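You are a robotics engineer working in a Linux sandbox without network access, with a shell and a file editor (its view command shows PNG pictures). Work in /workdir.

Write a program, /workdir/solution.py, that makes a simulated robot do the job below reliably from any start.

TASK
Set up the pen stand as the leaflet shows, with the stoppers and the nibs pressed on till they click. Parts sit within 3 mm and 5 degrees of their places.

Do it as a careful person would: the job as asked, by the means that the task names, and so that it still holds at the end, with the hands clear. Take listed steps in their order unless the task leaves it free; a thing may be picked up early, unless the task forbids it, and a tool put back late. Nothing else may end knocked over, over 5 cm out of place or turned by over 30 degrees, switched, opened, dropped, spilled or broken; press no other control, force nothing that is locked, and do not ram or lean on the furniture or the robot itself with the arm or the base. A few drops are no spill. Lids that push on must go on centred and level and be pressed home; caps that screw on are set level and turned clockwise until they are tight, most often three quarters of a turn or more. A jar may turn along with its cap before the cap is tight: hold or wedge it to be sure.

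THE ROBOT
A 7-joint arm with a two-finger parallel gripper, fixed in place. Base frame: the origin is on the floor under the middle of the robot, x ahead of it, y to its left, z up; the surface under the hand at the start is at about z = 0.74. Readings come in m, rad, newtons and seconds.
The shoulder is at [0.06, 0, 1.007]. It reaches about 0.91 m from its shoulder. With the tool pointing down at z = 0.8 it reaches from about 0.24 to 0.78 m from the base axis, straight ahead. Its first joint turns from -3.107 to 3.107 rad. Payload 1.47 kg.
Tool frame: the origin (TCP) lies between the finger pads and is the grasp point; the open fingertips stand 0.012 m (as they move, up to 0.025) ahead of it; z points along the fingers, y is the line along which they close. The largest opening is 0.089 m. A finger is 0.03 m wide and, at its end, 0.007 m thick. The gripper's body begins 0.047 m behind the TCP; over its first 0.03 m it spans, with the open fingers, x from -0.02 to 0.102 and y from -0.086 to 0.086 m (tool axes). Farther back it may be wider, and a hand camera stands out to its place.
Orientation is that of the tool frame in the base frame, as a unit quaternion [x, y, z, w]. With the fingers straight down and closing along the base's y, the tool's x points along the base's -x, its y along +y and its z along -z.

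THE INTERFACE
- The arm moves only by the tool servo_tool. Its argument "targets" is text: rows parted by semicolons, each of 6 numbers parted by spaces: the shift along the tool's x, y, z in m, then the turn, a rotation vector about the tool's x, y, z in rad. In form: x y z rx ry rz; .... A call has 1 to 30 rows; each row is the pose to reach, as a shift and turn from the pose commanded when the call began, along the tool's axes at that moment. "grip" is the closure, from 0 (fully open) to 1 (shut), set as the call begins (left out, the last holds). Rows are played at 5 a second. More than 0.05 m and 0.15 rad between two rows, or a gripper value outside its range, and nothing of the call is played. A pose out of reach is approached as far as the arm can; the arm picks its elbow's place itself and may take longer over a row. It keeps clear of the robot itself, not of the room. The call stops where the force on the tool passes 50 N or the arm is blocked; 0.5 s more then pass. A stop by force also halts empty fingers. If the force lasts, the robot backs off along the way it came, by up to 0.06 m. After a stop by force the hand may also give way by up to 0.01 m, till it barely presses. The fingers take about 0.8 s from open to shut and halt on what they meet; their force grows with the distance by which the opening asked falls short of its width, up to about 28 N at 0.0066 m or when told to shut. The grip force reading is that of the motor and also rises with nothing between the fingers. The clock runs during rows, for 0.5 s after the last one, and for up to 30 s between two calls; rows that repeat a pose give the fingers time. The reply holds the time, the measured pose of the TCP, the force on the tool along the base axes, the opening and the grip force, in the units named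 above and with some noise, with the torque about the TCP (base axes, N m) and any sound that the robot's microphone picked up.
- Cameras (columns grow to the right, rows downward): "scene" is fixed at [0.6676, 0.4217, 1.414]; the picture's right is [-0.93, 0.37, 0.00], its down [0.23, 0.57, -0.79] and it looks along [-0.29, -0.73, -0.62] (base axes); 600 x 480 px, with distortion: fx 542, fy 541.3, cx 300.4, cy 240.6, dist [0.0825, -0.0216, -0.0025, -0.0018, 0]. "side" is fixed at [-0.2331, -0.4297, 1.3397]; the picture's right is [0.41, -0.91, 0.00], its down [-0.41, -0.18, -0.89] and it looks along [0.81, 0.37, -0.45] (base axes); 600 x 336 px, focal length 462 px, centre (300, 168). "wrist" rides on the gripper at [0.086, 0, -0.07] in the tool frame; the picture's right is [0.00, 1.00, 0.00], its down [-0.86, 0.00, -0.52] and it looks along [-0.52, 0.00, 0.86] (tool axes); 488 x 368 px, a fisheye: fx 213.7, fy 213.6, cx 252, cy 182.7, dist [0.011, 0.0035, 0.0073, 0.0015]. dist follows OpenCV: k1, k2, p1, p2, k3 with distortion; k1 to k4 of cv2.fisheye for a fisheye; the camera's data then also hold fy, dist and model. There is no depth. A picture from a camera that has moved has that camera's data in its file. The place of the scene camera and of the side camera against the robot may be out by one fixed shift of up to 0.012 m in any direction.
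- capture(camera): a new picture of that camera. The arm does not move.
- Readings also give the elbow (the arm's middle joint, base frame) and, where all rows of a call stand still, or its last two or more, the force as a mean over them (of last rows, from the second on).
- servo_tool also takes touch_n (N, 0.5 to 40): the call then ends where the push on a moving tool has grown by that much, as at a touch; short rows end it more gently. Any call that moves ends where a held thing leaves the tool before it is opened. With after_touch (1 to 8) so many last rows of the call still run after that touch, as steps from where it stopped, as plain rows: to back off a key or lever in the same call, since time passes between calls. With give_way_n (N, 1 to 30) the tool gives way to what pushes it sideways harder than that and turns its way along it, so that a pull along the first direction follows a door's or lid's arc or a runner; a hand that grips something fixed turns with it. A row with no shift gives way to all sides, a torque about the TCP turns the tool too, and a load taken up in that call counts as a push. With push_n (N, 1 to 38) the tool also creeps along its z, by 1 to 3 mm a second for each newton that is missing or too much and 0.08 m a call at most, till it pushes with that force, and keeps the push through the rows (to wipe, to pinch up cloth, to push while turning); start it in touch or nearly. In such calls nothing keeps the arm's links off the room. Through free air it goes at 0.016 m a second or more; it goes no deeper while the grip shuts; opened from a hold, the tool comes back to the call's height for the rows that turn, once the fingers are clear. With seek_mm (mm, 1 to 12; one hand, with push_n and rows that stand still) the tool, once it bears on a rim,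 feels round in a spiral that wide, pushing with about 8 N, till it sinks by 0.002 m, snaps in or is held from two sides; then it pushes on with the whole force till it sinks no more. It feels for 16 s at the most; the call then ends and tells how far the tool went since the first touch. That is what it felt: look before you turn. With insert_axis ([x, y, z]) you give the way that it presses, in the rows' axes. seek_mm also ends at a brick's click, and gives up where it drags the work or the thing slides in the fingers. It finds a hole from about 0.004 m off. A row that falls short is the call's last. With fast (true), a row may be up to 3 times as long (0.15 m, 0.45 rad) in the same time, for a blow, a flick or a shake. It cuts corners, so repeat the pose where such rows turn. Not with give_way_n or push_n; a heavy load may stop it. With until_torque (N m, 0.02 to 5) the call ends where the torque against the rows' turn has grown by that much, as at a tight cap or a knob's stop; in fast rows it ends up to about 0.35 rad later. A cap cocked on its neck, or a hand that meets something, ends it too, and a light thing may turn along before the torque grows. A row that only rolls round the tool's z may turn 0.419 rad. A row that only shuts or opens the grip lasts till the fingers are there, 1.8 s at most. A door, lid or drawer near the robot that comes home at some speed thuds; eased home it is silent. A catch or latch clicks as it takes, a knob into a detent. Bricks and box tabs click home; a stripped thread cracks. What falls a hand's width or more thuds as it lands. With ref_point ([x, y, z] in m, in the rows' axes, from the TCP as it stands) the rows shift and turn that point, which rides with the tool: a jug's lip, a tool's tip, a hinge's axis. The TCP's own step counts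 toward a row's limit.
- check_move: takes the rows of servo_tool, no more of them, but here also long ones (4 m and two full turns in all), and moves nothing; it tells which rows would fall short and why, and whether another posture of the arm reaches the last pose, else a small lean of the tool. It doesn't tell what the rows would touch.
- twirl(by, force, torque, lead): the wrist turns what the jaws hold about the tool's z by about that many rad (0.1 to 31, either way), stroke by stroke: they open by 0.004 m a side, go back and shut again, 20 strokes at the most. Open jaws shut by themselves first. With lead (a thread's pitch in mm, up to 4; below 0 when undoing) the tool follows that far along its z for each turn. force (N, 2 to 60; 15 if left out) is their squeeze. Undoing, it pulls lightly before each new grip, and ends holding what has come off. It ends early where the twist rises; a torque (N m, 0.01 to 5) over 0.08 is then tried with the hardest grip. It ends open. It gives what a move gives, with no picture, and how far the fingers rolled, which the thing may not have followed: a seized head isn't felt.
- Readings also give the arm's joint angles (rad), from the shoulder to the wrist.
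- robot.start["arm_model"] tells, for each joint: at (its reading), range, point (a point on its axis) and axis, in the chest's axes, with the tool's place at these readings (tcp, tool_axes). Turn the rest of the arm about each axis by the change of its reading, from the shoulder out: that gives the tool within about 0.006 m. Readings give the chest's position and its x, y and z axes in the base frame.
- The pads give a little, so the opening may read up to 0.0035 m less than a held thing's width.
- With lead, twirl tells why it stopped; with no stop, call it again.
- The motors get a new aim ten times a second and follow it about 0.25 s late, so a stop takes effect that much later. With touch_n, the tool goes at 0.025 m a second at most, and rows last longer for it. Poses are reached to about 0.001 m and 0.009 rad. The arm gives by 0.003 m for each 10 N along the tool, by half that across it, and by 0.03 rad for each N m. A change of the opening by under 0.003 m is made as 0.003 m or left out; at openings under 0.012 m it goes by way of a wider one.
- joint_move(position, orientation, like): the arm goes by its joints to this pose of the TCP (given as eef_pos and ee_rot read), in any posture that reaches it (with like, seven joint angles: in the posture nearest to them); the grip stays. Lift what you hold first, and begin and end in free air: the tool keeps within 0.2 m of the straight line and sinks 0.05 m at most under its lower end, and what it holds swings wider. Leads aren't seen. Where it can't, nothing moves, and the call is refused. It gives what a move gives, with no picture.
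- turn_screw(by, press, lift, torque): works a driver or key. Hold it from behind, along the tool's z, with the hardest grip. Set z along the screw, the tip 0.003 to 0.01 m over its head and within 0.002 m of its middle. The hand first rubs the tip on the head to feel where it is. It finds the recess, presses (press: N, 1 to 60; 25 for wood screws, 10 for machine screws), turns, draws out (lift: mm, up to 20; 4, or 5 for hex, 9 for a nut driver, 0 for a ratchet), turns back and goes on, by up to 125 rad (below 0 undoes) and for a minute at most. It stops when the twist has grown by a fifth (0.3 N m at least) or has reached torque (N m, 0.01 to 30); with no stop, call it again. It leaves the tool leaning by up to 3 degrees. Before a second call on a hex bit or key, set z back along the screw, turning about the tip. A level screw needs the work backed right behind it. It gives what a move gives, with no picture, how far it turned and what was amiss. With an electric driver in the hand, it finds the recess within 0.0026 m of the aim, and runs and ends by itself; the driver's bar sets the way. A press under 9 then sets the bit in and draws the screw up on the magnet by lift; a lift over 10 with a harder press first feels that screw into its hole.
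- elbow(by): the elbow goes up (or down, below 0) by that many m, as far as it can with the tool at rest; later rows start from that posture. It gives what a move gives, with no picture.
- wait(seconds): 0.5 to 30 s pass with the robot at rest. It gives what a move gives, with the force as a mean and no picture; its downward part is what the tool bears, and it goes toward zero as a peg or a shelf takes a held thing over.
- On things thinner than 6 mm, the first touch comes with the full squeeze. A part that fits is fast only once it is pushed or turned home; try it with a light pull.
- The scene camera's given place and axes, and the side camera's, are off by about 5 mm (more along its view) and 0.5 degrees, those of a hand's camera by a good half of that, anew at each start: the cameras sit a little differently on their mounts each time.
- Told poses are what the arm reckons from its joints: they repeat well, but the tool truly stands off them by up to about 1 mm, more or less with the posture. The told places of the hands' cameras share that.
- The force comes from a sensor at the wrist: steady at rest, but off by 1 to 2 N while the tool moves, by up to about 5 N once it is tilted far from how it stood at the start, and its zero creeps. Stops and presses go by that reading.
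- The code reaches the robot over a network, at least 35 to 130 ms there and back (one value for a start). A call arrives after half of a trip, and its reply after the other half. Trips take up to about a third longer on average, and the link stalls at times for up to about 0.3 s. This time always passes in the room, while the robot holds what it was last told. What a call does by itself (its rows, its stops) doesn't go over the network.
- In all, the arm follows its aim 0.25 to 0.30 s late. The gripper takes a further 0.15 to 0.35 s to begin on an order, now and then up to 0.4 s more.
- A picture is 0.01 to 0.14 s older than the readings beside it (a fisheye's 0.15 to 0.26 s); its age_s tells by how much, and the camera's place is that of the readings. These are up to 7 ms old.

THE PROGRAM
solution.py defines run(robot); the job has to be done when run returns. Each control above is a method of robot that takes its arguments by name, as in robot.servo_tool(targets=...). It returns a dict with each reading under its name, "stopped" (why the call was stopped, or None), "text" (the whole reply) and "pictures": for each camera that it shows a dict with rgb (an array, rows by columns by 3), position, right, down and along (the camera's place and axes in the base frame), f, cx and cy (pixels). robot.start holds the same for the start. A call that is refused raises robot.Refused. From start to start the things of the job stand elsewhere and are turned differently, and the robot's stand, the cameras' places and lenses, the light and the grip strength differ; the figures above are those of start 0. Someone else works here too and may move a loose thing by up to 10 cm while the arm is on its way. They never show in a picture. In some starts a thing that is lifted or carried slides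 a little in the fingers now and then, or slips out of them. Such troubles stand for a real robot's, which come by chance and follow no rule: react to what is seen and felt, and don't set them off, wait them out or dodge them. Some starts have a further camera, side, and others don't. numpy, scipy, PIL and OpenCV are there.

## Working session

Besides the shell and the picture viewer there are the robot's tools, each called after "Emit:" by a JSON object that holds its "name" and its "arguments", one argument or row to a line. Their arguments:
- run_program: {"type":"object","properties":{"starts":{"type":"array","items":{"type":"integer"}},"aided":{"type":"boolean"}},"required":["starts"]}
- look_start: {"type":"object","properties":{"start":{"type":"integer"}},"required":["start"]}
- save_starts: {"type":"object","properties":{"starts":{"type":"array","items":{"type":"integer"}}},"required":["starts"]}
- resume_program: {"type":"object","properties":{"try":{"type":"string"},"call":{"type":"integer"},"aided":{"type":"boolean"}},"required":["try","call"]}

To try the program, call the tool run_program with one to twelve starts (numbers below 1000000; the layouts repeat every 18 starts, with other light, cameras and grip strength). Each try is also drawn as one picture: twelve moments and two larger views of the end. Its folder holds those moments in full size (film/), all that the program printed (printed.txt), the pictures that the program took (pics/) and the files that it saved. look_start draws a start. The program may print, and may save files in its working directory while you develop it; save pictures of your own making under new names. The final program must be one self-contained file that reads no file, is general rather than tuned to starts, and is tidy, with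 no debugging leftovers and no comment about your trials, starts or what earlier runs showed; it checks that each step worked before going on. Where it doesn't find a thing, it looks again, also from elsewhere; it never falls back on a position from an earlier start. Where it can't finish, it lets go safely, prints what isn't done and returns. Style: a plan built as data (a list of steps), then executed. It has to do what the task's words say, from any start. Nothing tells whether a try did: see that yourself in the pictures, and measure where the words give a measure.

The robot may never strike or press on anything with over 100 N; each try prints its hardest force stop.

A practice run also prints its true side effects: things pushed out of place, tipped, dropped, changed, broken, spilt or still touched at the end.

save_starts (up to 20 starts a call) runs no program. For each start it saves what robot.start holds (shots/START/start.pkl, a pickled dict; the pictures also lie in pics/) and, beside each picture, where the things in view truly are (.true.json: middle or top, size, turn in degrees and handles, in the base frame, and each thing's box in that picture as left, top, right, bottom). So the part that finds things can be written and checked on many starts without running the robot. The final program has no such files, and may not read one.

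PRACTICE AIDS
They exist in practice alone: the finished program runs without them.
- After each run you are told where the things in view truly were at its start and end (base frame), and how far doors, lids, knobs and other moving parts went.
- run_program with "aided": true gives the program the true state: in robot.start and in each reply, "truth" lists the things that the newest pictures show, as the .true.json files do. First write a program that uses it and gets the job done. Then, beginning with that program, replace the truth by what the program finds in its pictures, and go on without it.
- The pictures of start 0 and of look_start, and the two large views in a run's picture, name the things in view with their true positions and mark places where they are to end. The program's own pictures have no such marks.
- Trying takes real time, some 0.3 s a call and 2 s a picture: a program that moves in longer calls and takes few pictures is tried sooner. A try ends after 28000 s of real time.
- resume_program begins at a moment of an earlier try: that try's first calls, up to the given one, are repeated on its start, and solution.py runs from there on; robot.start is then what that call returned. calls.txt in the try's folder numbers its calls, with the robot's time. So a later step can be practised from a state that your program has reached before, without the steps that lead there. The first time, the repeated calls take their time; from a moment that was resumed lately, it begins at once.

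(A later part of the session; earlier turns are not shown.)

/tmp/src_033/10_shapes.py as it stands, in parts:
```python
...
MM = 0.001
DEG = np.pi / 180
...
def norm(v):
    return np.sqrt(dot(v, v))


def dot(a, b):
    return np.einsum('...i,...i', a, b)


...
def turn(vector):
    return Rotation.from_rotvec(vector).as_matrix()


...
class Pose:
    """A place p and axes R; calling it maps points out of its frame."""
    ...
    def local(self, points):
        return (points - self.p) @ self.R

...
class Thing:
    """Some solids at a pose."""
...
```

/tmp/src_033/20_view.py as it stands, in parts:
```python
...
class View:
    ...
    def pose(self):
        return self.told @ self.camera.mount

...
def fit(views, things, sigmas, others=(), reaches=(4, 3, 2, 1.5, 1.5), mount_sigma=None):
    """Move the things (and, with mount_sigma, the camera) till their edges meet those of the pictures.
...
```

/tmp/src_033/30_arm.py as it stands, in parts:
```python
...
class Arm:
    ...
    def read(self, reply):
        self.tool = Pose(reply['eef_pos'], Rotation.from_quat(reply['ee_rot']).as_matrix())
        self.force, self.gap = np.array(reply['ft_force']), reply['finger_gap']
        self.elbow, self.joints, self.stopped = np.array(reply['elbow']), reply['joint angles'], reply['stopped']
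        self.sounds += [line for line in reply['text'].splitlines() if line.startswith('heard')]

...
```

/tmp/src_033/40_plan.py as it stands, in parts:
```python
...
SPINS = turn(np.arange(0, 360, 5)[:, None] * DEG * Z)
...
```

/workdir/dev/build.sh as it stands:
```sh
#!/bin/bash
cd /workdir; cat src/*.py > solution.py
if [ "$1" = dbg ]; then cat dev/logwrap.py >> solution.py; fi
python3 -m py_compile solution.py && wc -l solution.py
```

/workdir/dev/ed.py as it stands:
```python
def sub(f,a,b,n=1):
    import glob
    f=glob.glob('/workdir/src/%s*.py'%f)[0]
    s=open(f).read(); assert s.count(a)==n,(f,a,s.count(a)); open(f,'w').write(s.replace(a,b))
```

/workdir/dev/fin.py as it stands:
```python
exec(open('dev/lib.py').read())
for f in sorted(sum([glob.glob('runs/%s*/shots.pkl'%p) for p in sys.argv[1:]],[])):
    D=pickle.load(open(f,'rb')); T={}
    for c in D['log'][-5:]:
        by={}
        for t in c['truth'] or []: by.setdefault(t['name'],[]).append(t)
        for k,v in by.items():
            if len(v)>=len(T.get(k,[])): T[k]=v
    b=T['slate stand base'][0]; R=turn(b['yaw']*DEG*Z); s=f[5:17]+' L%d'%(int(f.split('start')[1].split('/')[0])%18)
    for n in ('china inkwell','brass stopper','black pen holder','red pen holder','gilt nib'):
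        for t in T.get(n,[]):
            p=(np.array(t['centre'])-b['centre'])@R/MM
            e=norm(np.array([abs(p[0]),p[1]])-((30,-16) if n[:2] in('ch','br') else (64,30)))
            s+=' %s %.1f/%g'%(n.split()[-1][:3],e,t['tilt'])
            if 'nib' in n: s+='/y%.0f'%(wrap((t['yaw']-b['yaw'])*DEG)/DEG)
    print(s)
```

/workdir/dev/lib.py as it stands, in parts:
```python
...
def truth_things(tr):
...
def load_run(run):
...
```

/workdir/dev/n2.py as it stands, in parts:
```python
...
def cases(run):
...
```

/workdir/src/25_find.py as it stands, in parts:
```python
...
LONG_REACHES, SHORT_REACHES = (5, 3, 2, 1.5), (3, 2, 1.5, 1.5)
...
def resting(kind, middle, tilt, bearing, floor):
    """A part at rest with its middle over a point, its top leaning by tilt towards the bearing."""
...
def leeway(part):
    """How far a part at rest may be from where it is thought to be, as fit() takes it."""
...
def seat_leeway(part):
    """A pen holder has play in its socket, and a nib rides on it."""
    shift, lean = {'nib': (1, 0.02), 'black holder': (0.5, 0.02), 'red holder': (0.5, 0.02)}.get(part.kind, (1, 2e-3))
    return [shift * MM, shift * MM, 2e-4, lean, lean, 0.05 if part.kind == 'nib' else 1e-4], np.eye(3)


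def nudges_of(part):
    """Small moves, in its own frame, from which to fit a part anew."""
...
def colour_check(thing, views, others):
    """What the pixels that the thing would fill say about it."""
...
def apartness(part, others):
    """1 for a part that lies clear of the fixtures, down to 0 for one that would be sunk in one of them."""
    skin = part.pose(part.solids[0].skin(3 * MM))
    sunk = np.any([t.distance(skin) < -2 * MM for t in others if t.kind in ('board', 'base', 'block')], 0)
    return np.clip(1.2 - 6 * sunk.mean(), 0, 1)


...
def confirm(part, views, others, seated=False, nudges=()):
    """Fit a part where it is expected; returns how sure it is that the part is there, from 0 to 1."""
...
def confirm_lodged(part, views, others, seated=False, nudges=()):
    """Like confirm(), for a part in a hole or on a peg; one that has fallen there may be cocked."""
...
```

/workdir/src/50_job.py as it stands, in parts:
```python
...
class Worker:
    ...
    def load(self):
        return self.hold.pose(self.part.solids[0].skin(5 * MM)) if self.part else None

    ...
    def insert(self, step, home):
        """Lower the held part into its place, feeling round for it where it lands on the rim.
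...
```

View /tmp/a.png

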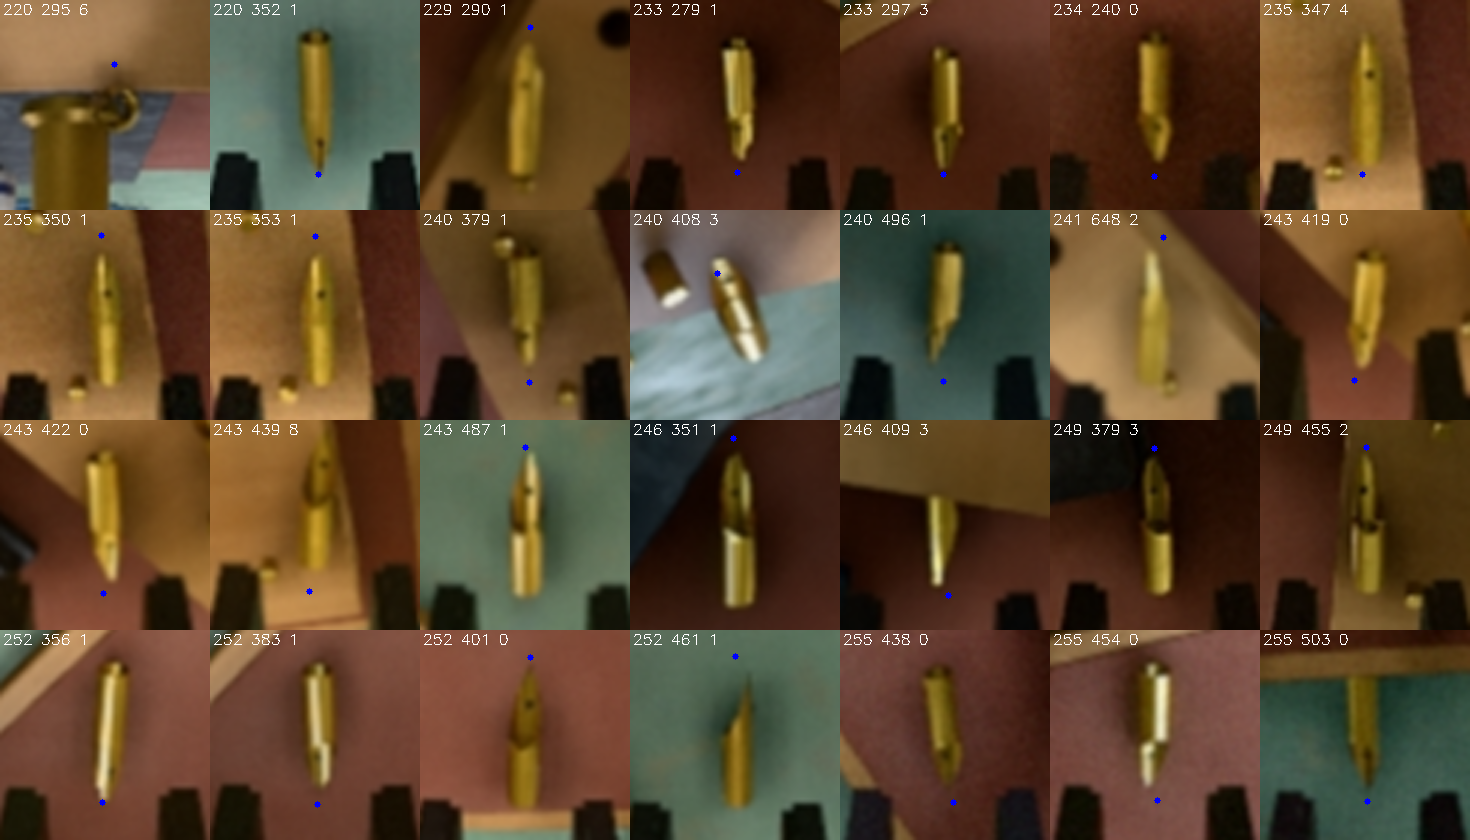

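```bash
cd /workdir && cat > dev/n3.py <<'E'
import sys,re; sys.path.insert(0,'dev')
from n2 import *
from multiprocessing import Pool
def nud(part,shifts,spins):
    middle, up = part.pose.local(part.middle), Z @ part.pose.R
    turns=[turn(swing * DEG * up) @ spin for swing in (0, 180) for spin in spins]
    return [Pose(middle + along * MM * Z, R) @ Pose(-middle) for along in shifts for R in turns]
def one(c):
    run,n,p0,h0,p,h,err=c; v=load_run(run)[n]
    if (run[-3:],n) in (('235',347),('243',439)): h+=180
    if (run[-3:],n)==('220',295): return None
    tr=truth_things(v.truth); me=min([t for t in tr if t.kind=='nib'],key=lambda t:norm(t.truth['centre']-p)); others=[t for t in tr if t is not me and t.truth['tilt']<5]
    c0=np.array(me.truth['centre']); ax=np.array([np.cos(h*DEG),np.sin(h*DEG),0]); out=[]
    for flip,sh in ((0,0),(180,-4.5)):
        prior=resting('nib',c0+sh*MM*ax,90*DEG,(h+flip)*DEG,p[2]-3.8*MM)
        R=[]
        for k,nu in enumerate(nud(prior,(0,-4,4,-8,8),SPINS[::18])):
            part=Thing('nib',prior.pose@nu); e=fit([v],[part],[leeway(part)],others,SHORT_REACHES)[0]; col=colour_check(part,[v],others)
            R.append((k//8,dot(part.pose.axis,ax),dot(part.middle-c0,ax)/MM,e,*col,apartness(part,others)))
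        out.append(np.array(R))
    return run,n,out
if __name__=='__main__':
    cs=[c for r in sorted(glob.glob('runs/03[0-2]*')) for c in cases(os.path.basename(r))]
    with Pool(2) as P: res=[r for r in P.map(one,cs) if r]
    pickle.dump(res,open('/tmp/n3.pkl','wb'))
E
export OMP_NUM_THREADS=1 OPENBLAS_NUM_THREADS=1; time timeout 550 python3 dev/n3.py; cat > /tmp/q.py <<'E'
import pickle,numpy as np
res=pickle.load(open('/tmp/n3.pkl','rb'))
M={'cur':lambda k,d,a,e,s,c,nv,px,ap:c*px*e*ap,'noedge':lambda k,d,a,e,s,c,nv,px,ap:c*px*ap,'e2':lambda k,d,a,e,s,c,nv,px,ap:c*px*e*e*ap,'nov':lambda k,d,a,e,s,c,nv,px,ap:c*nv*px*e*ap,'nov2':lambda k,d,a,e,s,c,nv,px,ap:c*nv*nv*s*s*px*e*ap,'sqrt':lambda k,d,a,e,s,c,nv,px,ap:c*px*e**.5*ap,'nopx':lambda k,d,a,e,s,c,nv,px,ap:c*px**.5*e*ap}
for name,m in M.items():
  for K in (3,5):
    bad=[];err=[];mar=[]
    for run,n,out in res:
        for i,R in enumerate(out):
            R=R[R[:,0]<K]; v=m(*R.T); b=R[v.argmax()]
            mar.append(v[R[:,1]>0].max()/v[R[:,1]<0].max())
            if b[1]<0: bad.append('%s/%d/%d'%(run[-3:],n,i))
            else: err.append(b[2])
    print(name,K,bad,'along %.1f±%.1f'%(np.mean(err),np.std(err)),np.percentile(mar,[5,15,50]).round(2))
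E
python3 /tmp/q.py
```

```text
cur 3 ['240/379/1', '246/409/1', '255/438/1'] along -0.5±1.0 [1.   1.05 1.27]
cur 5 ['240/379/0', '240/379/1', '255/438/0', '255/438/1'] along -0.3±1.3 [0.97 1.03 1.18]
noedge 3 ['233/297/1'] along -0.4±1.3 [1.02 1.03 1.07]
noedge 5 [] along -0.1±1.7 [1.02 1.03 1.05]
e2 3 ['240/379/1', '255/438/1'] along -0.5±1.2 [1.02 1.08 1.42]
e2 5 ['240/379/0', '240/379/1', '255/438/0', '255/438/1'] along -0.2±1.5 [0.93 1.04 1.32]
nov 3 ['240/379/1', '246/409/1', '255/438/1'] along -0.4±0.9 [1.01 1.07 1.3 ]
nov 5 ['240/379/0', '240/379/1', '255/438/0', '255/438/1'] along -0.2±1.3 [0.97 1.04 1.21]
nov2 3 ['240/379/1', '255/438/1'] along -0.5±1.0 [1.04 1.11 1.38]
nov2 5 ['240/379/0', '240/379/1', '255/438/1'] along -0.3±1.1 [1.   1.09 1.3 ]
sqrt 3 ['240/379/1', '255/438/1'] along -0.5±1.0 [1.02 1.04 1.16]
sqrt 5 ['240/379/0', '240/379/1', '243/422/0', '255/438/0', '255/438/1'] along -0.4±1.1 [0.99 1.02 1.12]
nopx 3 ['240/379/1', '255/438/1'] along -0.5±1.0 [1.03 1.08 1.24]
nopx 5 ['240/379/0', '240/379/1', '255/438/0', '255/438/1'] along -0.3±1.1 [0.98 1.05 1.16]
real	0m31.280s
user	0m54.509s
sys	0m0.273s
```

```bash
cd /workdir && python3 - <<'E'
import sys; sys.path.insert(0,'dev')
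from ed import sub
sub('25','''def confirm(part, views, others, seated=False, nudges=()):''','''def confirm(part, views, others, seated=False):''')
sub('25','''    sigma, nudges = (seat_leeway(part), nudges) if seated else (leeway(part), nudges_of(part))
''','''    facings = [Pose(R=R) for R in SPINS[9::9] if part.kind == 'nib']
    sigma, nudges = (seat_leeway(part), facings) if seated else (leeway(part), nudges_of(part))
''')
sub('25','def confirm_lodged(part, views, others, seated=False, nudges=()):','def confirm_lodged(part, views, others, seated=False):')
sub('25','sure = confirm(part, views, others, seated, nudges)','sure = confirm(part, views, others, seated)')
sub('27','''                facings = [Pose(R=R) for R in SPINS[9::9] if step.kind == 'nib']
''','')
sub('27','self.things + riders, True, facings)','self.things + riders, True)')
E
grep -A45 "^> survey 5" runs/032_start243/trace.txt | grep "confirm.*red" | cut -c1-130; echo; cat > /tmp/q.py <<'E'
import glob,re,numpy as np,collections
D=collections.defaultdict(list)
for f in glob.glob('/workdir/runs/0[23][0-9]*/trace.txt'):
    if f.split('/')[-2][:3]<'028': continue
    for l in open(f):
        m=re.match(r' confirm ([\d.]+) e([\d.]+) (\w+ holder|nib|inkwell|stopper)@\(\S+ \S+ (\S+)\) t(\S+) h\S+ \[err\((.*?)\) t(\d+)',l)
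        if m:
            z=float(m[4]); k=m[3].split()[-1]; home={'holder':838,'nib':913,'inkwell':776,'stopper':800}[k]
            if abs(z-home)<3 and float(m[5])<3:
                e=np.linalg.norm(np.array(m[6].split(),float)); D[k,e<3.5 and int(m[7])<5].append(float(m[1]))
for k in sorted(D): print(k,len(D[k]),np.sort(D[k])[:10] if k[1] else np.sort(D[k])[::-1][:10])
E
python3 /tmp/q.py
```

```text
 confirm 0.27 e0.35 red holder@(589.9 81.1 838.3) t0.7 h-179 [err(2.9 -7.9 0.3) t11 y-59]
 confirm 0.30 e0.39 red holder@(589.6 81.5 837.8) t1.3 h-179 [err(2.6 -7.5 -0.2) t11 y-59]

('holder', np.False_) 316 [0.33 0.32 0.3  0.27 0.27 0.05 0.04 0.04 0.04 0.03]
('holder', True) 454 [0.35 0.36 0.37 0.37 0.37 0.38 0.39 0.4  0.4  0.4 ]
('inkwell', np.False_) 127 [0.06 0.06 0.06 0.05 0.05 0.05 0.05 0.05 0.05 0.05]
('inkwell', True) 892 [0.31 0.31 0.32 0.32 0.34 0.35 0.35 0.35 0.35 0.35]
('nib', np.False_) 251 [0.43 0.39 0.3  0.29 0.27 0.26 0.25 0.24 0.23 0.22]
('nib', True) 190 [0.39 0.4  0.41 0.43 0.45 0.46 0.47 0.47 0.49 0.49]
('stopper', np.False_) 33 [0.03 0.03 0.02 0.02 0.02 0.02 0.02 0.02 0.02 0.01]
('stopper', True) 582 [0.49 0.5  0.5  0.51 0.52 0.53 0.53 0.54 0.54 0.54]
```

```bash
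cd /workdir && python3 - <<'E'
s=open('dev/logwrap.py').read()
open('dev/logwrap.py','w').write(s)
E
dev/build.sh dbg
```

```text
2062 solution.py
```

Emit:
{"name": "run_program", "arguments": {
  "starts": [268,269,270,271,272,273,274,275,276,277,278,279],
  "aided": true
}}

```text
start 268: the program ran to its end; ended at 465 s after 284 calls; force stops 0; side effects: none; picture: runs/034_start268/film.png
truly, at the start (base frame, m): slate stand base middle [0.648, 0.178, 0.779], turned -86.0 degrees; china inkwell middle [0.624, 0.321, 0.766], turned 71.0 degrees; black pen holder middle [0.653, 0.033, 0.82], turned 94.0 degrees; china inkwell middle [0.766, 0.3, 0.76], turned -85.0 degrees; red pen holder middle [0.703, 0.036, 0.82], turned 94.0 degrees; brass stopper middle [0.486, -0.038, 0.755], turned -90.0 degrees; gilt nib middle [0.553, 0.026, 0.799], turned -86.0 degrees; brass stopper middle [0.515, 0.119, 0.764], turned -161.0 degrees; gilt nib middle [0.603, 0.029, 0.799], turned -86.0 degrees; clear pane middle [0.605, -0.495, 0.777], turned -90.0 degrees; clear pane middle [0.647, -0.495, 0.777], turned -90.0 degrees; clear pane middle [0.689, -0.495, 0.777], turned -90.0 degrees; backing board middle [0.73, -0.495, 0.777], turned -90.0 degrees; slotted pane stand middle [0.708, -0.495, 0.748], turned -90.0 degrees
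truly, at the end (base frame, m): slate stand base middle [0.648, 0.178, 0.779], turned -86.0 degrees; china inkwell middle [0.63, 0.206, 0.776], turned 61.0 degrees; black pen holder middle [0.673, 0.244, 0.838], turned 114.0 degrees; china inkwell middle [0.634, 0.147, 0.776], turned -145.0 degrees; red pen holder middle [0.682, 0.116, 0.838], turned 99.0 degrees; brass stopper middle [0.634, 0.147, 0.8], turned 121.0 degrees; gilt nib middle [0.682, 0.116, 0.913], turned -86.0 degrees; brass stopper middle [0.63, 0.206, 0.8], turned -155.0 degrees; gilt nib middle [0.673, 0.244, 0.913], turned -87.0 degrees; nib block middle [0.628, 0.031, 0.768], turned -86.0 degrees; brown desk board middle [0.613, 0.176, 0.745], turned -86.0 degrees
The pen stand is set up.

start 269: the program ran to its end; ended at 463 s after 280 calls; force stops 0; side effects: none; picture: runs/034_start269/film.png
truly, at the start (base frame, m): slate stand base middle [0.69, 0.273, 0.778], turned 180.0 degrees; china inkwell middle [0.446, 0.321, 0.761], turned 75.0 degrees; black pen holder middle [0.655, 0.098, 0.82], turned 94.0 degrees; china inkwell middle [0.68, 0.387, 0.766], turned 94.0 degrees; red pen holder middle [0.705, 0.101, 0.82], turned 94.0 degrees; brass stopper middle [0.699, 0.176, 0.764], turned 66.0 degrees; gilt nib middle [0.555, 0.091, 0.799], turned -86.0 degrees; brass stopper middle [0.559, 0.296, 0.764], turned 2.0 degrees; gilt nib middle [0.605, 0.094, 0.799], turned -86.0 degrees; nib block middle [0.63, 0.096, 0.768], turned -86.0 degrees; clear pane middle [0.605, -0.395, 0.777], turned -90.0 degrees
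truly, at the end (base frame, m): slate stand base middle [0.691, 0.272, 0.778], turned 180.0 degrees; china inkwell middle [0.661, 0.288, 0.776], turned 164.0 degrees; black pen holder middle [0.755, 0.242, 0.836], turned 101.0 degrees; china inkwell middle [0.721, 0.289, 0.775], turned 88.0 degrees; red pen holder middle [0.627, 0.243, 0.839], turned 104.0 degrees; brass stopper middle [0.721, 0.289, 0.798], turned 72.0 degrees; gilt nib middle [0.629, 0.243, 0.913], turned 178.0 degrees; brass stopper middle [0.661, 0.288, 0.8], turned -1.0 degrees; gilt nib middle [0.757, 0.242, 0.911], turned -180.0 degrees; nib block middle [0.63, 0.096, 0.768], turned -86.0 degrees; brown desk board middle [0.615, 0.24, 0.745], turned -86.0 degrees
Looking again: the inkwell is no longer between the fingers
The pen stand is set up.

start 270: the program ran to its end; ended at 406 s after 239 calls; force stops 0; side effects: none; picture: runs/034_start270/film.png
truly, at the start (base frame, m): slate stand base middle [0.592, -0.115, 0.779], turned 132.0 degrees; china inkwell middle [0.717, -0.08, 0.766], turned 95.0 degrees; black pen holder middle [0.453, -0.23, 0.82], turned 48.0 degrees; china inkwell middle [0.427, -0.035, 0.766], turned 60.0 degrees; red pen holder middle [0.49, -0.263, 0.82], turned 48.0 degrees; brass stopper middle [0.573, -0.245, 0.764], turned -41.0 degrees; gilt nib middle [0.379, -0.163, 0.799], turned -132.0 degrees; brass stopper middle [0.504, 0.003, 0.764], turned 4.0 degrees; gilt nib middle [0.416, -0.196, 0.799], turned -132.0 degrees; clear pane middle [0.113, -0.53, 0.777], turned -135.0 degrees; clear pane middle [0.143, -0.56, 0.777], turned -135.0 degrees; clear pane middle [0.172, -0.59, 0.777], turned -135.0 degrees; backing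 board middle [0.201, -0.619, 0.777], turned -135.0 degrees; slotted pane stand middle [0.186, -0.603, 0.748], turned -135.0 degrees; backing board middle [0.231, -0.649, 0.777], turned -135.0 degrees; nib block middle [0.434, -0.213, 0.768], turned -132.0 degrees
truly, at the end (base frame, m): slate stand base middle [0.592, -0.115, 0.779], turned 132.0 degrees; china inkwell middle [0.624, -0.127, 0.776], turned 89.0 degrees; black pen holder middle [0.613, -0.182, 0.838], turned 62.0 degrees; china inkwell middle [0.584, -0.081, 0.776], turned 59.0 degrees; red pen holder middle [0.527, -0.087, 0.838], turned 67.0 degrees; brass stopper middle [0.624, -0.127, 0.8], turned -27.0 degrees; gilt nib middle [0.527, -0.087, 0.913], turned 131.0 degrees; brass stopper middle [0.584, -0.081, 0.8], turned 6.0 degrees; gilt nib middle [0.613, -0.182, 0.913], turned 133.0 degrees; brown desk board middle [0.528, -0.102, 0.745], turned -132.0 degrees; nib block middle [0.434, -0.213, 0.768], turned -132.0 degrees
Looking again: the stopper is not where it was
The pen stand is set up.

start 271: the program ran to its end; ended at 425 s after 259 calls; force stops 0; side effects: none; picture: runs/034_start271/film.png
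truly, at the start (base frame, m): slate stand base middle [0.66, 0.152, 0.779], turned 90.0 degrees; china inkwell middle [0.659, 0.279, 0.766], turned -174.0 degrees; black pen holder middle [0.647, 0.031, 0.82], turned 90.0 degrees; china inkwell middle [0.736, 0.304, 0.766], turned -48.0 degrees; red pen holder middle [0.697, 0.031, 0.82], turned 90.0 degrees; brass stopper middle [0.451, 0.336, 0.752], turned 71.0 degrees; gilt nib middle [0.547, 0.031, 0.799], turned -90.0 degrees; brass stopper middle [0.513, 0.153, 0.764], turned -179.0 degrees; gilt nib middle [0.597, 0.031, 0.799], turned -90.0 degrees; nib block middle [0.622, 0.031, 0.768], turned -90.0 degrees; clear pane middle [0.605, -0.495, 0.777], turned -90.0 degrees
truly, at the end (base frame, m): slate stand base middle [0.66, 0.153, 0.779], turned 90.0 degrees; china inkwell middle [0.676, 0.123, 0.776], turned 173.0 degrees; black pen holder middle [0.63, 0.089, 0.838], turned 95.0 degrees; china inkwell middle [0.675, 0.182, 0.776], turned -17.0 degrees; red pen holder middle [0.629, 0.216, 0.838], turned 110.0 degrees; brass stopper middle [0.675, 0.182, 0.8], turned -179.0 degrees; gilt nib middle [0.629, 0.216, 0.913], turned 90.0 degrees; brass stopper middle [0.676, 0.123, 0.8], turned 174.0 degrees; gilt nib middle [0.63, 0.089, 0.913], turned 90.0 degrees; nib block middle [0.622, 0.032, 0.768], turned -90.0 degrees; brown desk board middle [0.617, 0.176, 0.745], turned -90.0 degrees
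The pen stand is set up.

start 272: the program ran to its end; ended at 483 s after 301 calls; force stops 0; side effects: none; picture: runs/034_start272/film.png
truly, at the start (base frame, m): slate stand base middle [0.636, 0.315, 0.779], turned -89.0 degrees; china inkwell middle [0.773, 0.442, 0.76], turned 85.0 degrees; black pen holder middle [0.634, 0.17, 0.82], turned 91.0 degrees; china inkwell middle [0.641, 0.463, 0.766], turned 80.0 degrees; red pen holder middle [0.684, 0.171, 0.82], turned 91.0 degrees; brass stopper middle [0.475, 0.279, 0.764], turned 149.0 degrees; gilt nib middle [0.534, 0.168, 0.799], turned -89.0 degrees; brass stopper middle [0.531, 0.334, 0.764], turned 121.0 degrees; gilt nib middle [0.584, 0.169, 0.799], turned -89.0 degrees; brown desk board middle [0.601, 0.314, 0.745], turned -89.0 degrees; nib block middle [0.609, 0.169, 0.768], turned -89.0 degrees
truly, at the end (base frame, m): slate stand base middle [0.636, 0.315, 0.779], turned -89.0 degrees; china inkwell middle [0.62, 0.285, 0.776], turned -143.0 degrees; black pen holder middle [0.665, 0.379, 0.838], turned -104.0 degrees; china inkwell middle [0.619, 0.344, 0.776], turned 70.0 degrees; red pen holder middle [0.667, 0.251, 0.838], turned 96.0 degrees; brass stopper middle [0.62, 0.285, 0.8], turned 135.0 degrees; gilt nib middle [0.667, 0.251, 0.913], turned -88.0 degrees; brass stopper middle [0.619, 0.344, 0.8], turned 116.0 degrees; gilt nib middle [0.665, 0.379, 0.913], turned -89.0 degrees; nib block middle [0.609, 0.169, 0.768], turned -89.0 degrees; brown desk board middle [0.601, 0.314, 0.745], turned -89.0 degrees
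Looking again: the inkwell did not stay as it was put down
The pen stand is set up.

start 273: the program ran to its end; ended at 392 s after 235 calls; force stops 0; side effects: none; picture: runs/034_start273/film.png
truly, at the start (base frame, m): slate stand base middle [0.535, 0.233, 0.779], turned 7.0 degrees; china inkwell middle [0.382, 0.254, 0.766], turned -73.0 degrees; black pen holder middle [0.55, 0.141, 0.82], turned 100.0 degrees; china inkwell middle [0.483, 0.408, 0.766], turned -45.0 degrees; red pen holder middle [0.599, 0.15, 0.82], turned 100.0 degrees; brass stopper middle [0.395, 0.186, 0.764], turned -90.0 degrees; gilt nib middle [0.452, 0.124, 0.799], turned -80.0 degrees; brass stopper middle [0.426, 0.328, 0.764], turned -28.0 degrees; gilt nib middle [0.501, 0.133, 0.799], turned -80.0 degrees; nib block middle [0.525, 0.137, 0.768], turned -80.0 degrees
truly, at the end (base frame, m): slate stand base middle [0.535, 0.233, 0.779], turned 7.0 degrees; china inkwell middle [0.507, 0.213, 0.776], turned -86.0 degrees; black pen holder middle [0.467, 0.254, 0.838], turned 111.0 degrees; china inkwell middle [0.566, 0.22, 0.776], turned -84.0 degrees; red pen holder middle [0.594, 0.27, 0.838], turned 106.0 degrees; brass stopper middle [0.507, 0.213, 0.8], turned -92.0 degrees; gilt nib middle [0.594, 0.27, 0.913], turned 4.0 degrees; brass stopper middle [0.566, 0.22, 0.8], turned -43.0 degrees; gilt nib middle [0.467, 0.254, 0.913], turned 7.0 degrees; nib block middle [0.525, 0.137, 0.768], turned -80.0 degrees; brown desk board middle [0.496, 0.279, 0.745], turned -80.0 degrees; leaflet middle [0.819, 0.191, 0.873], turned -94.0 degrees
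Looking again: the stopper is not where it was
The pen stand is set up.

start 274: the program ran to its end; ended at 428 s after 256 calls; force stops 0; side effects: none; picture: runs/034_start274/film.png
truly, at the start (base frame, m): slate stand base middle [0.643, 0.1, 0.779], turned 91.0 degrees; china inkwell middle [0.775, 0.048, 0.76], turned 126.0 degrees; black pen holder middle [0.639, -0.022, 0.82], turned 90.0 degrees; china inkwell middle [0.498, 0.255, 0.766], turned 145.0 degrees; red pen holder middle [0.689, -0.022, 0.82], turned 90.0 degrees; brass stopper middle [0.595, 0.279, 0.764], turned -13.0 degrees; gilt nib middle [0.539, -0.022, 0.799], turned -90.0 degrees; brass stopper middle [0.529, 0.135, 0.764], turned 100.0 degrees; gilt nib middle [0.589, -0.022, 0.799], turned -90.0 degrees; nib block middle [0.614, -0.022, 0.768], turned -90.0 degrees; brown desk board middle [0.609, 0.123, 0.745], turned -90.0 degrees
truly, at the end (base frame, m): slate stand base middle [0.643, 0.1, 0.779], turned 91.0 degrees; china inkwell middle [0.658, 0.13, 0.776], turned -96.0 degrees; black pen holder middle [0.614, 0.035, 0.838], turned 90.0 degrees; china inkwell middle [0.659, 0.07, 0.776], turned 119.0 degrees; red pen holder middle [0.612, 0.163, 0.838], turned 105.0 degrees; brass stopper middle [0.658, 0.13, 0.8], turned -33.0 degrees; gilt nib middle [0.612, 0.163, 0.913], turned 89.0 degrees; brass stopper middle [0.659, 0.07, 0.8], turned 87.0 degrees; gilt nib middle [0.614, 0.035, 0.913], turned 90.0 degrees; brown desk board middle [0.609, 0.123, 0.745], turned -90.0 degrees; nib block middle [0.614, -0.022, 0.768], turned -90.0 degrees
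The pen stand is set up.

start 275: the program ran to its end; ended at 374 s after 238 calls; force stops 0; side effects: none; picture: runs/034_start275/film.png
truly, at the start (base frame, m): slate stand base middle [0.633, 0.28, 0.779], turned -62.0 degrees; china inkwell middle [0.491, 0.19, 0.766], turned 170.0 degrees; black pen holder middle [0.658, 0.051, 0.82], turned 97.0 degrees; china inkwell middle [0.497, 0.315, 0.766], turned 55.0 degrees; red pen holder middle [0.707, 0.057, 0.82], turned 97.0 degrees; brass stopper middle [0.506, 0.039, 0.764], turned 5.0 degrees; gilt nib middle [0.558, 0.04, 0.799], turned -83.0 degrees; brass stopper middle [0.557, 0.139, 0.764], turned -101.0 degrees; gilt nib middle [0.608, 0.045, 0.799], turned -83.0 degrees; nib block middle [0.633, 0.048, 0.768], turned -83.0 degrees
truly, at the end (base frame, m): slate stand base middle [0.633, 0.28, 0.779], turned -62.0 degrees; china inkwell middle [0.633, 0.245, 0.776], turned -148.0 degrees; black pen holder middle [0.63, 0.35, 0.838], turned 114.0 degrees; china inkwell middle [0.605, 0.3, 0.776], turned 49.0 degrees; red pen holder middle [0.689, 0.237, 0.838], turned 113.0 degrees; brass stopper middle [0.633, 0.245, 0.8], turned 23.0 degrees; gilt nib middle [0.689, 0.237, 0.913], turned -61.0 degrees; brass stopper middle [0.605, 0.3, 0.8], turned -84.0 degrees; gilt nib middle [0.63, 0.35, 0.913], turned -64.0 degrees; nib block middle [0.633, 0.048, 0.768], turned -83.0 degrees; brown desk board middle [0.611, 0.192, 0.745], turned -83.0 degrees
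The pen stand is set up.

start 276: the program ran to its end; ended at 443 s after 271 calls; force stops 0; side effects: none; picture: runs/034_start276/film.png
truly, at the start (base frame, m): slate stand base middle [0.625, -0.122, 0.779], turned -144.0 degrees; china inkwell middle [0.44, 0.026, 0.76], turned -139.0 degrees; black pen holder middle [0.492, -0.198, 0.82], turned 47.0 degrees; china inkwell middle [0.72, -0.018, 0.766], turned 47.0 degrees; red pen holder middle [0.529, -0.232, 0.82], turned 47.0 degrees; brass stopper middle [0.782, -0.053, 0.756], turned 140.0 degrees; gilt nib middle [0.419, -0.13, 0.799], turned -133.0 degrees; brass stopper middle [0.539, -0.029, 0.764], turned 78.0 degrees; gilt nib middle [0.455, -0.164, 0.799], turned -133.0 degrees; nib block middle [0.474, -0.181, 0.768], turned -133.0 degrees; brown desk board middle [0.568, -0.071, 0.745], turned -133.0 degrees; leaflet middle [0.818, -0.218, 0.873], turned -130.0 degrees
truly, at the end (base frame, m): slate stand base middle [0.625, -0.122, 0.779], turned -144.0 degrees; china inkwell middle [0.591, -0.127, 0.776], turned -14.0 degrees; black pen holder middle [0.694, -0.109, 0.838], turned 62.0 degrees; china inkwell middle [0.639, -0.092, 0.776], turned 37.0 degrees; red pen holder middle [0.591, -0.184, 0.838], turned 57.0 degrees; brass stopper middle [0.591, -0.127, 0.8], turned -1.0 degrees; gilt nib middle [0.591, -0.184, 0.913], turned -143.0 degrees; brass stopper middle [0.639, -0.092, 0.8], turned 71.0 degrees; gilt nib middle [0.694, -0.109, 0.913], turned -145.0 degrees; brown desk board middle [0.569, -0.071, 0.745], turned -133.0 degrees; nib block middle [0.474, -0.181, 0.768], turned -133.0 degrees
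The pen stand is set up.

start 277: the program ran to its end; ended at 665 s after 350 calls; force stops 0; side effects: none; picture: runs/034_start277/film.png
truly, at the start (base frame, m): slate stand base middle [0.634, 0.353, 0.779], turned -82.0 degrees; china inkwell middle [0.762, 0.308, 0.761], turned 93.0 degrees; black pen holder middle [0.649, 0.209, 0.82], turned 98.0 degrees; china inkwell middle [0.75, 0.485, 0.761], turned -66.0 degrees; red pen holder middle [0.698, 0.216, 0.82], turned 98.0 degrees; brass stopper middle [0.609, 0.504, 0.764], turned -161.0 degrees; gilt nib middle [0.55, 0.195, 0.799], turned -82.0 degrees; brass stopper middle [0.522, 0.315, 0.764], turned -76.0 degrees; gilt nib middle [0.599, 0.202, 0.799], turned -82.0 degrees
truly, at the end (base frame, m): slate stand base middle [0.634, 0.353, 0.779], turned -82.0 degrees; china inkwell middle [0.613, 0.381, 0.776], turned 53.0 degrees; black pen holder middle [0.655, 0.421, 0.838], turned 118.0 degrees; china inkwell middle [0.621, 0.322, 0.776], turned -86.0 degrees; red pen holder middle [0.672, 0.294, 0.838], turned 108.0 degrees; brass stopper middle [0.621, 0.322, 0.8], turned -173.0 degrees; gilt nib middle [0.672, 0.294, 0.913], turned -82.0 degrees; brass stopper middle [0.613, 0.381, 0.8], turned -72.0 degrees; gilt nib middle [0.655, 0.421, 0.913], turned -82.0 degrees; nib block middle [0.624, 0.206, 0.768], turned -82.0 degrees; brown desk board middle [0.599, 0.349, 0.745], turned -82.0 degrees
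Looking again: the stopper is no longer between the fingers
The pen stand is set up.

start 278: the program ran to its end; ended at 445 s after 259 calls; force stops 0; side effects: none; picture: runs/034_start278/film.png
truly, at the start (base frame, m): slate stand base middle [0.611, 0.213, 0.779], turned -91.0 degrees; china inkwell middle [0.59, 0.338, 0.766], turned 166.0 degrees; black pen holder middle [0.604, 0.068, 0.82], turned 89.0 degrees; china inkwell middle [0.687, 0.346, 0.766], turned -174.0 degrees; red pen holder middle [0.654, 0.067, 0.82], turned 89.0 degrees; brass stopper middle [0.416, 0.359, 0.751], turned 24.0 degrees; gilt nib middle [0.504, 0.07, 0.799], turned -91.0 degrees; brass stopper middle [0.475, 0.155, 0.764], turned -19.0 degrees; gilt nib middle [0.554, 0.069, 0.799], turned -91.0 degrees; clear pane middle [0.555, -0.445, 0.777], turned -90.0 degrees; clear pane middle [0.597, -0.445, 0.777], turned -90.0 degrees; clear pane middle [0.639, -0.445, 0.777], turned -90.0 degrees; backing board middle [0.68, -0.445, 0.777], turned -90.0 degrees; slotted pane stand middle [0.658, -0.445, 0.748], turned -90.0 degrees; backing board middle [0.722, -0.445, 0.777], turned -90.0 degrees; nib block middle [0.579, 0.069, 0.768], turned -91.0 degrees
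truly, at the end (base frame, m): slate stand base middle [0.611, 0.213, 0.779], turned -91.0 degrees; china inkwell middle [0.595, 0.243, 0.776], turned 154.0 degrees; black pen holder middle [0.641, 0.276, 0.838], turned 104.0 degrees; china inkwell middle [0.593, 0.183, 0.776], turned -170.0 degrees; red pen holder middle [0.639, 0.148, 0.838], turned 99.0 degrees; brass stopper middle [0.593, 0.183, 0.8], turned 76.0 degrees; gilt nib middle [0.639, 0.148, 0.913], turned -91.0 degrees; brass stopper middle [0.595, 0.243, 0.8], turned -18.0 degrees; gilt nib middle [0.641, 0.276, 0.913], turned -91.0 degrees; nib block middle [0.579, 0.069, 0.768], turned -91.0 degrees; brown desk board middle [0.576, 0.214, 0.745], turned -91.0 degrees
The pen stand is set up.

start 279: the program ran to its end; ended at 440 s after 268 calls; force stops 0; side effects: none; picture: runs/034_start279/film.png
truly, at the start (base frame, m): slate stand base middle [0.652, 0.112, 0.779], turned -179.0 degrees; china inkwell middle [0.446, 0.227, 0.76], turned 105.0 degrees; black pen holder middle [0.653, 0.002, 0.82], turned 92.0 degrees; china inkwell middle [0.598, 0.316, 0.766], turned 18.0 degrees; red pen holder middle [0.703, 0.004, 0.82], turned 92.0 degrees; brass stopper middle [0.502, 0.142, 0.764], turned -51.0 degrees; gilt nib middle [0.553, 0.0, 0.799], turned -88.0 degrees; brass stopper middle [0.621, 0.235, 0.764], turned 27.0 degrees; gilt nib middle [0.603, 0.001, 0.799], turned -88.0 degrees; nib block middle [0.628, 0.002, 0.768], turned -88.0 degrees; brown desk board middle [0.618, 0.147, 0.745], turned -88.0 degrees
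truly, at the end (base frame, m): slate stand base middle [0.652, 0.112, 0.779], turned -179.0 degrees; china inkwell middle [0.622, 0.127, 0.776], turned -1.0 degrees; black pen holder middle [0.716, 0.082, 0.838], turned 96.0 degrees; china inkwell middle [0.682, 0.127, 0.776], turned -4.0 degrees; red pen holder middle [0.588, 0.081, 0.838], turned 101.0 degrees; brass stopper middle [0.622, 0.127, 0.8], turned -63.0 degrees; gilt nib middle [0.588, 0.081, 0.913], turned -179.0 degrees; brass stopper middle [0.682, 0.127, 0.8], turned 13.0 degrees; gilt nib middle [0.716, 0.082, 0.913], turned -179.0 degrees; nib block middle [0.628, 0.002, 0.768], turned -88.0 degrees; brown desk board middle [0.618, 0.147, 0.745], turned -88.0 degrees
Looking again: the inkwell is not where it was
The pen stand is set up.
```

```bash
cd /workdir && cat dev/ins.py | head -40; timeout 100 python3 dev/ins.py 034 | cut -c1-170 | tail -30; timeout 100 python3 dev/fin.py 034 | tail -14 | cut -c1-170
```

```text
import re,sys,glob,collections
st=collections.defaultdict(list)
for pre in sys.argv[1:]:
  for f in sorted(glob.glob(f'runs/{pre}*/trace.txt')):
    L=open(f).read().splitlines()
    for i,l in enumerate(L):
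        m=re.match(r'( *)> insert (?:left |right )?(.*?) \(([-\d. ]+)\)t(\d+)',l)
        if not m: continue
        home=[float(x) for x in m[3].split()]; ts=[]
        for k in L[i+1:]:
            if not k.startswith(m[1]+' '): break
            t=re.search(r'touch_n=(\d+) \(([-\d. ]+)\)',k)
            if t: ts.append([round(float(a)-b,1) for a,b in zip(t[2].split(),home)])
        n=next((j+1 for j,t in enumerate(ts) if t[2]<3),99)
        st[m[2].split()[-1]].append(n)
        if n>1: print(f.split('/')[1],m[2],m[4],n,ts[0],ts[min(n,len(ts))-1])
for k,v in st.items(): print(k,sorted(collections.Counter(v).items()))
034_start272 stopper 180 3 [0.1, -0.1, 5.7] [-0.5, -0.3, 1.2]
034_start272 nib 168 2 [0.6, 0.3, 8.4] [-1.0, -0.6, 0.5]
034_start272 nib 180 2 [1.0, -0.3, 8.6] [-0.5, 0.7, 0.7]
034_start278 inkwell 174 99 [0.6, -0.6, 9.2] [0.6, -0.3, 9.1]
034_start279 nib 180 2 [0.7, 0.3, 8.0] [-0.2, -0.4, 0.3]
inkwell [(1, 23), (99, 1)]
stopper [(1, 23), (3, 1)]
holder [(1, 24)]
nib [(1, 21), (2, 3)]
034_start268 L16 ink 0.8/0 ink 0.1/0 sto 0.1/0 sto 0.8/0 hol 0.5/0 hol 0.5/0 nib 0.5/0/y0 nib 0.5/0/y-1
034_start269 L17 ink 0.0/1 ink 1.0/1 sto 1.0/1 sto 0.0/1 hol 0.0/1 hol 1.0/1 nib 2.2/1/y-2 nib 2.0/1/y0
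034_start270 L0 ink 0.4/0 ink 1.0/0 sto 0.4/0 sto 1.0/0 hol 0.8/0 hol 0.5/0 nib 0.5/0/y-1 nib 0.8/0/y1
034_start271 L1 ink 0.0/0 ink 1.4/0 sto 1.4/0 sto 0.0/0 hol 0.0/0 hol 1.4/0 nib 1.4/0/y0 nib 0.0/0/y0
034_start272 L2 ink 0.6/0 ink 0.9/0 sto 0.6/0 sto 0.9/0 hol 0.5/0 hol 0.5/0 nib 0.5/0/y1 nib 0.5/0/y0
034_start273 L3 ink 0.5/0 ink 1.1/0 sto 0.5/0 sto 1.1/0 hol 1.3/0 hol 1.0/0 nib 1.0/0/y-3 nib 1.3/0/y0
034_start274 L4 ink 0.5/0 ink 0.6/0 sto 0.5/0 sto 0.6/0 hol 0.5/0 hol 0.5/0 nib 0.5/0/y-2 nib 0.5/0/y-1
034_start275 L5 ink 1.0/0 ink 1.0/0 sto 1.0/0 sto 1.0/0 hol 0.8/0 hol 0.8/0 nib 0.8/0/y1 nib 0.8/0/y-2
034_start276 L6 ink 0.4/0 ink 1.0/0 sto 0.4/0 sto 1.0/0 hol 0.5/0 hol 0.2/0 nib 0.2/0/y1 nib 0.5/0/y-1
034_start277 L7 ink 1.1/0 ink 1.6/0 sto 1.6/0 sto 1.1/0 hol 0.5/0 hol 0.6/0 nib 0.6/0/y0 nib 0.5/0/y0
034_start278 L8 ink 0.6/0 ink 1.5/0 sto 1.5/0 sto 0.6/0 hol 1.2/0 hol 1.0/0 nib 1.0/0/y0 nib 1.2/0/y0
034_start279 L9 ink 0.5/0 ink 1.5/0 sto 0.5/0 sto 1.5/0 hol 1.2/0 hol 0.5/0 nib 0.5/0/y0 nib 1.2/0/y0
```

```bash
cd /workdir && n=$(grep -n "> insert .*inkwell .*t174" runs/034_start278/trace.txt | head -1 | cut -d: -f1); sed -n "$((n-32)),$((n+16))p" runs/034_start278/trace.txt | grep -vE "colour|capture" | cut -c1-180; echo ----; n=$(grep -n "> insert left nib" runs/034_start272/trace.txt | head -1 | cut -d: -f1); grep -E "black holder@" runs/034_start272/trace.txt | sed -E 's/.*(black holder@.*)/\1/' | cut -c1-100 | tail -14
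```

```text
  confirm 0.70 
  > check_surroundings  cpu97
  #34 t79 r3  (686.3 345.5 815.8) lean6 j(-0.1 0.1 1.0 -0.1) F(-0.1 0.1 0.0) gap53.1 gf0  
  #35 t81 r7 touch_n=4 (685.6 344.5 790.6) lean6 j(-0.1 0.1 1.0 -0.1) F(-0.4 0.1 0.0) gap53.1 gf0  
  #36 t83 r1 grip=1 (685.7 344.5 790.9) lean6 j(-0.1 0.1 1.0 -0.1) F(-0.3 0.0 0.1) gap41.6 gf28  
  #37 t85 r6  (685.7 345.1 836.5) lean6 j(-0.1 0.1 1.1 -0.1) F(-0.2 -0.1 -0.6) gap41.6 gf28  
  > inspect_hold  cpu102
   refit 0.71 moved(0.1 -0.0 -0.1) inkwell@(687.8 346.3 811.9) t0.2 h90 [err(-0.2 0.3 -0.1) t0 y-174]
   hold (-2.2 0.1 41.1) (0.112 0.000 -0.994) inkwell@(687.8 346.3 811.9) t0.2 h90 [err(-0.2 0.3 -0.1) t0 y-174]
  = True
  hold (-2.2 0.1 41.1) (0.112 0.000 -0.994) inkwell@(687.8 346.3 811.9) t0.2 h90 [err(-0.2 0.3 -0.1) t0 y-174]
> advance right inkwell cpu103
 > seat_held right inkwell (592.1 181.5 800.9)t174 cpu104
  > line_up right inkwell (592.1 181.5 800.9)t174 cpu104
   #39 t90 r19  (592.0 181.3 845.5) lean6 j(-0.1 0.1 0.7 -0.4) F(-0.1 0.0 -0.6) gap41.6 gf28  
   > inspect_hold  cpu109
    refit 0.80 moved(0.0 0.1 0.1) inkwell@(593.9 182.6 820.9) t0.3 h94 [err(-0.1 -0.4 -0.1) t0 y-170]
    hold (-2.2 0.0 41.1) (0.112 -0.000 -0.994) inkwell@(593.9 182.6 820.9) t0.3 h94 [err(-0.1 -0.4 -0.1) t0 y-170]
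   > inspect_carrier right inkwell  cpu110
    refit 0.74 moved(0.4 0.3 0.0) base@(610.8 212.9 752.8) t0.0 h-91
   > check_surroundings  cpu111
   #41 t92 r5 touch_n=5 (592.8 181.8 827.1) lean7 j(-0.1 0.1 0.7 -0.4) F(-0.2 0.0 -0.5) gap41.6 gf28  
   > inspect_hold  cpu113
    refit 0.77 moved(0.0 -0.1 0.3) inkwell@(594.9 183.2 802.9) t0.2 h94 [err(-0.1 0.2 -0.1) t0 y-170]
    hold (-2.2 0.1 40.7) (0.112 0.000 -0.994) inkwell@(594.9 183.2 802.9) t0.2 h94 [err(-0.1 0.2 -0.1) t0 y-170]
   > inspect_carrier right inkwell  cpu113
   = (592.2 181.8 800.5)t174
  > insert right inkwell (592.2 181.8 800.5)t174 cpu114
   #43 t93 r2  (592.8 181.9 827.2) lean7 j(-0.1 0.1 0.7 -0.4) F(-0.2 -0.1 -0.3) gap41.6 gf28  
   #44 t94 r2  (591.5 181.8 827.2) lean7 j(-0.1 0.1 0.7 -0.4) F(0.0 0.2 -0.5) gap41.6 gf27  
   #45 t96 r2  (592.3 181.8 827.1) lean6 j(-0.1 0.1 0.7 -0.4) F(-0.1 0.0 -0.5) gap41.6 gf27  
   #46 t98 r12 touch_n=5 (592.8 181.2 809.7) lean7 j(-0.1 0.1 0.6 -0.4) F(-0.5 0.0 0.7) gap41.6 gf28 stopped in row 8: the force on the tool changed by as much as was aske 
   #47 t99 r7 touch_n=7 (592.8 181.6 809.6) lean7 j(-0.1 0.1 0.6 -0.4) F(-0.5 0.0 0.6) gap41.6 gf28 stopped in row 3: the force on the tool changed by as much as was aske 
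   #48 t101 r7 touch_n=7 (592.8 181.5 809.6) lean7 j(-0.1 0.1 0.6 -0.4) F(-0.7 -0.3 0.8) gap41.6 gf28 stopped in row 3: the force on the tool changed by as much as was aske 
  > release  cpu121
   #49 t102 r1 grip=0.397 (592.8 181.5 809.6) lean7 j(-0.1 0.1 0.6 -0.4) F(0.3 -0.3 0.3) gap53.6 gf0  
   #50 t104 r6  (591.9 181.8 854.0) lean7 j(-0.1 0.1 0.7 -0.4) F(-0.1 -0.2 0.0) gap53.6 gf0  
   = inkwell@(594.9 182.8 785.4) t0.2 h95 [err(-0.1 -0.2 -17.6) t0 y-170]
  > check_seated right inkwell inkwell@(594.9 182.8 785.4) t0.2 h95 [err(-0.1 -0.2 -17.6) t0 y-170] cpu124
   refit 0.91 moved(0.7 -0.0 0.0) inkwell@(594.9 183.0 776.4) t0.0 h95 [err(0.9 0.0 0.4) t0 y-170]
   confirm 0.79 
> advance left stopper cpu125
----
black holder@(633.7 169.8 866.0) t0.2 h-89 [err(0.7 -0.2 -0.0) t0 y91]
black holder@(633.7 169.8 866.0) t0.2 h-89 [err(0.7 -0.2 -0.0) t0 y91]
black holder@(633.7 169.8 866.0) t0.2 h-89 [err(0.7 -0.2 -0.0) t0 y91]
black holder@(665.3 378.9 894.2) t0.2 h76 [err(0.3 -0.1 0.2) t0 y-104]
black holder@(665.3 378.9 894.2) t0.2 h76 [err(0.3 -0.1 0.2) t0 y-104]
black holder@(664.6 380.3 884.0) t0.3 h76 [err(-0.4 0.3 -0.0) t0 y-104]
black holder@(664.6 380.3 884.0) t0.3 h76 [err(-0.4 0.3 -0.0) t0 y-104]
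black holder@(665.2 379.6 838.6) t0.4 h76 [err(0.2 -0.4 -45.4) t0 y-104]
black holder@(665.2 379.6 838.6) t0.4 h76 [err(0.2 -0.4 -45.4) t0 y-104] cpu337
black holder@(664.7 379.2 838.4) t0.3 h76 [err(-0.3 0.2 0.4) t0 y-104]
black holder@(665.0 379.3 838.4) t0.1 h-89 [err(0.0 0.3 0.4) t0 y-104]
black holder@(664.9 379.2 838.4) t0.2 h-89 [err(-0.1 0.2 0.4) t0 y-104]
black holder@(664.8 379.3 838.2) t0.2 h-89 [err(-0.2 0.3 0.2) t0 y-104]
black holder@(664.8 379.3 838.2) t0.2 h-89 [err(-0.2 0.3 0.2) t0 y-104]
```

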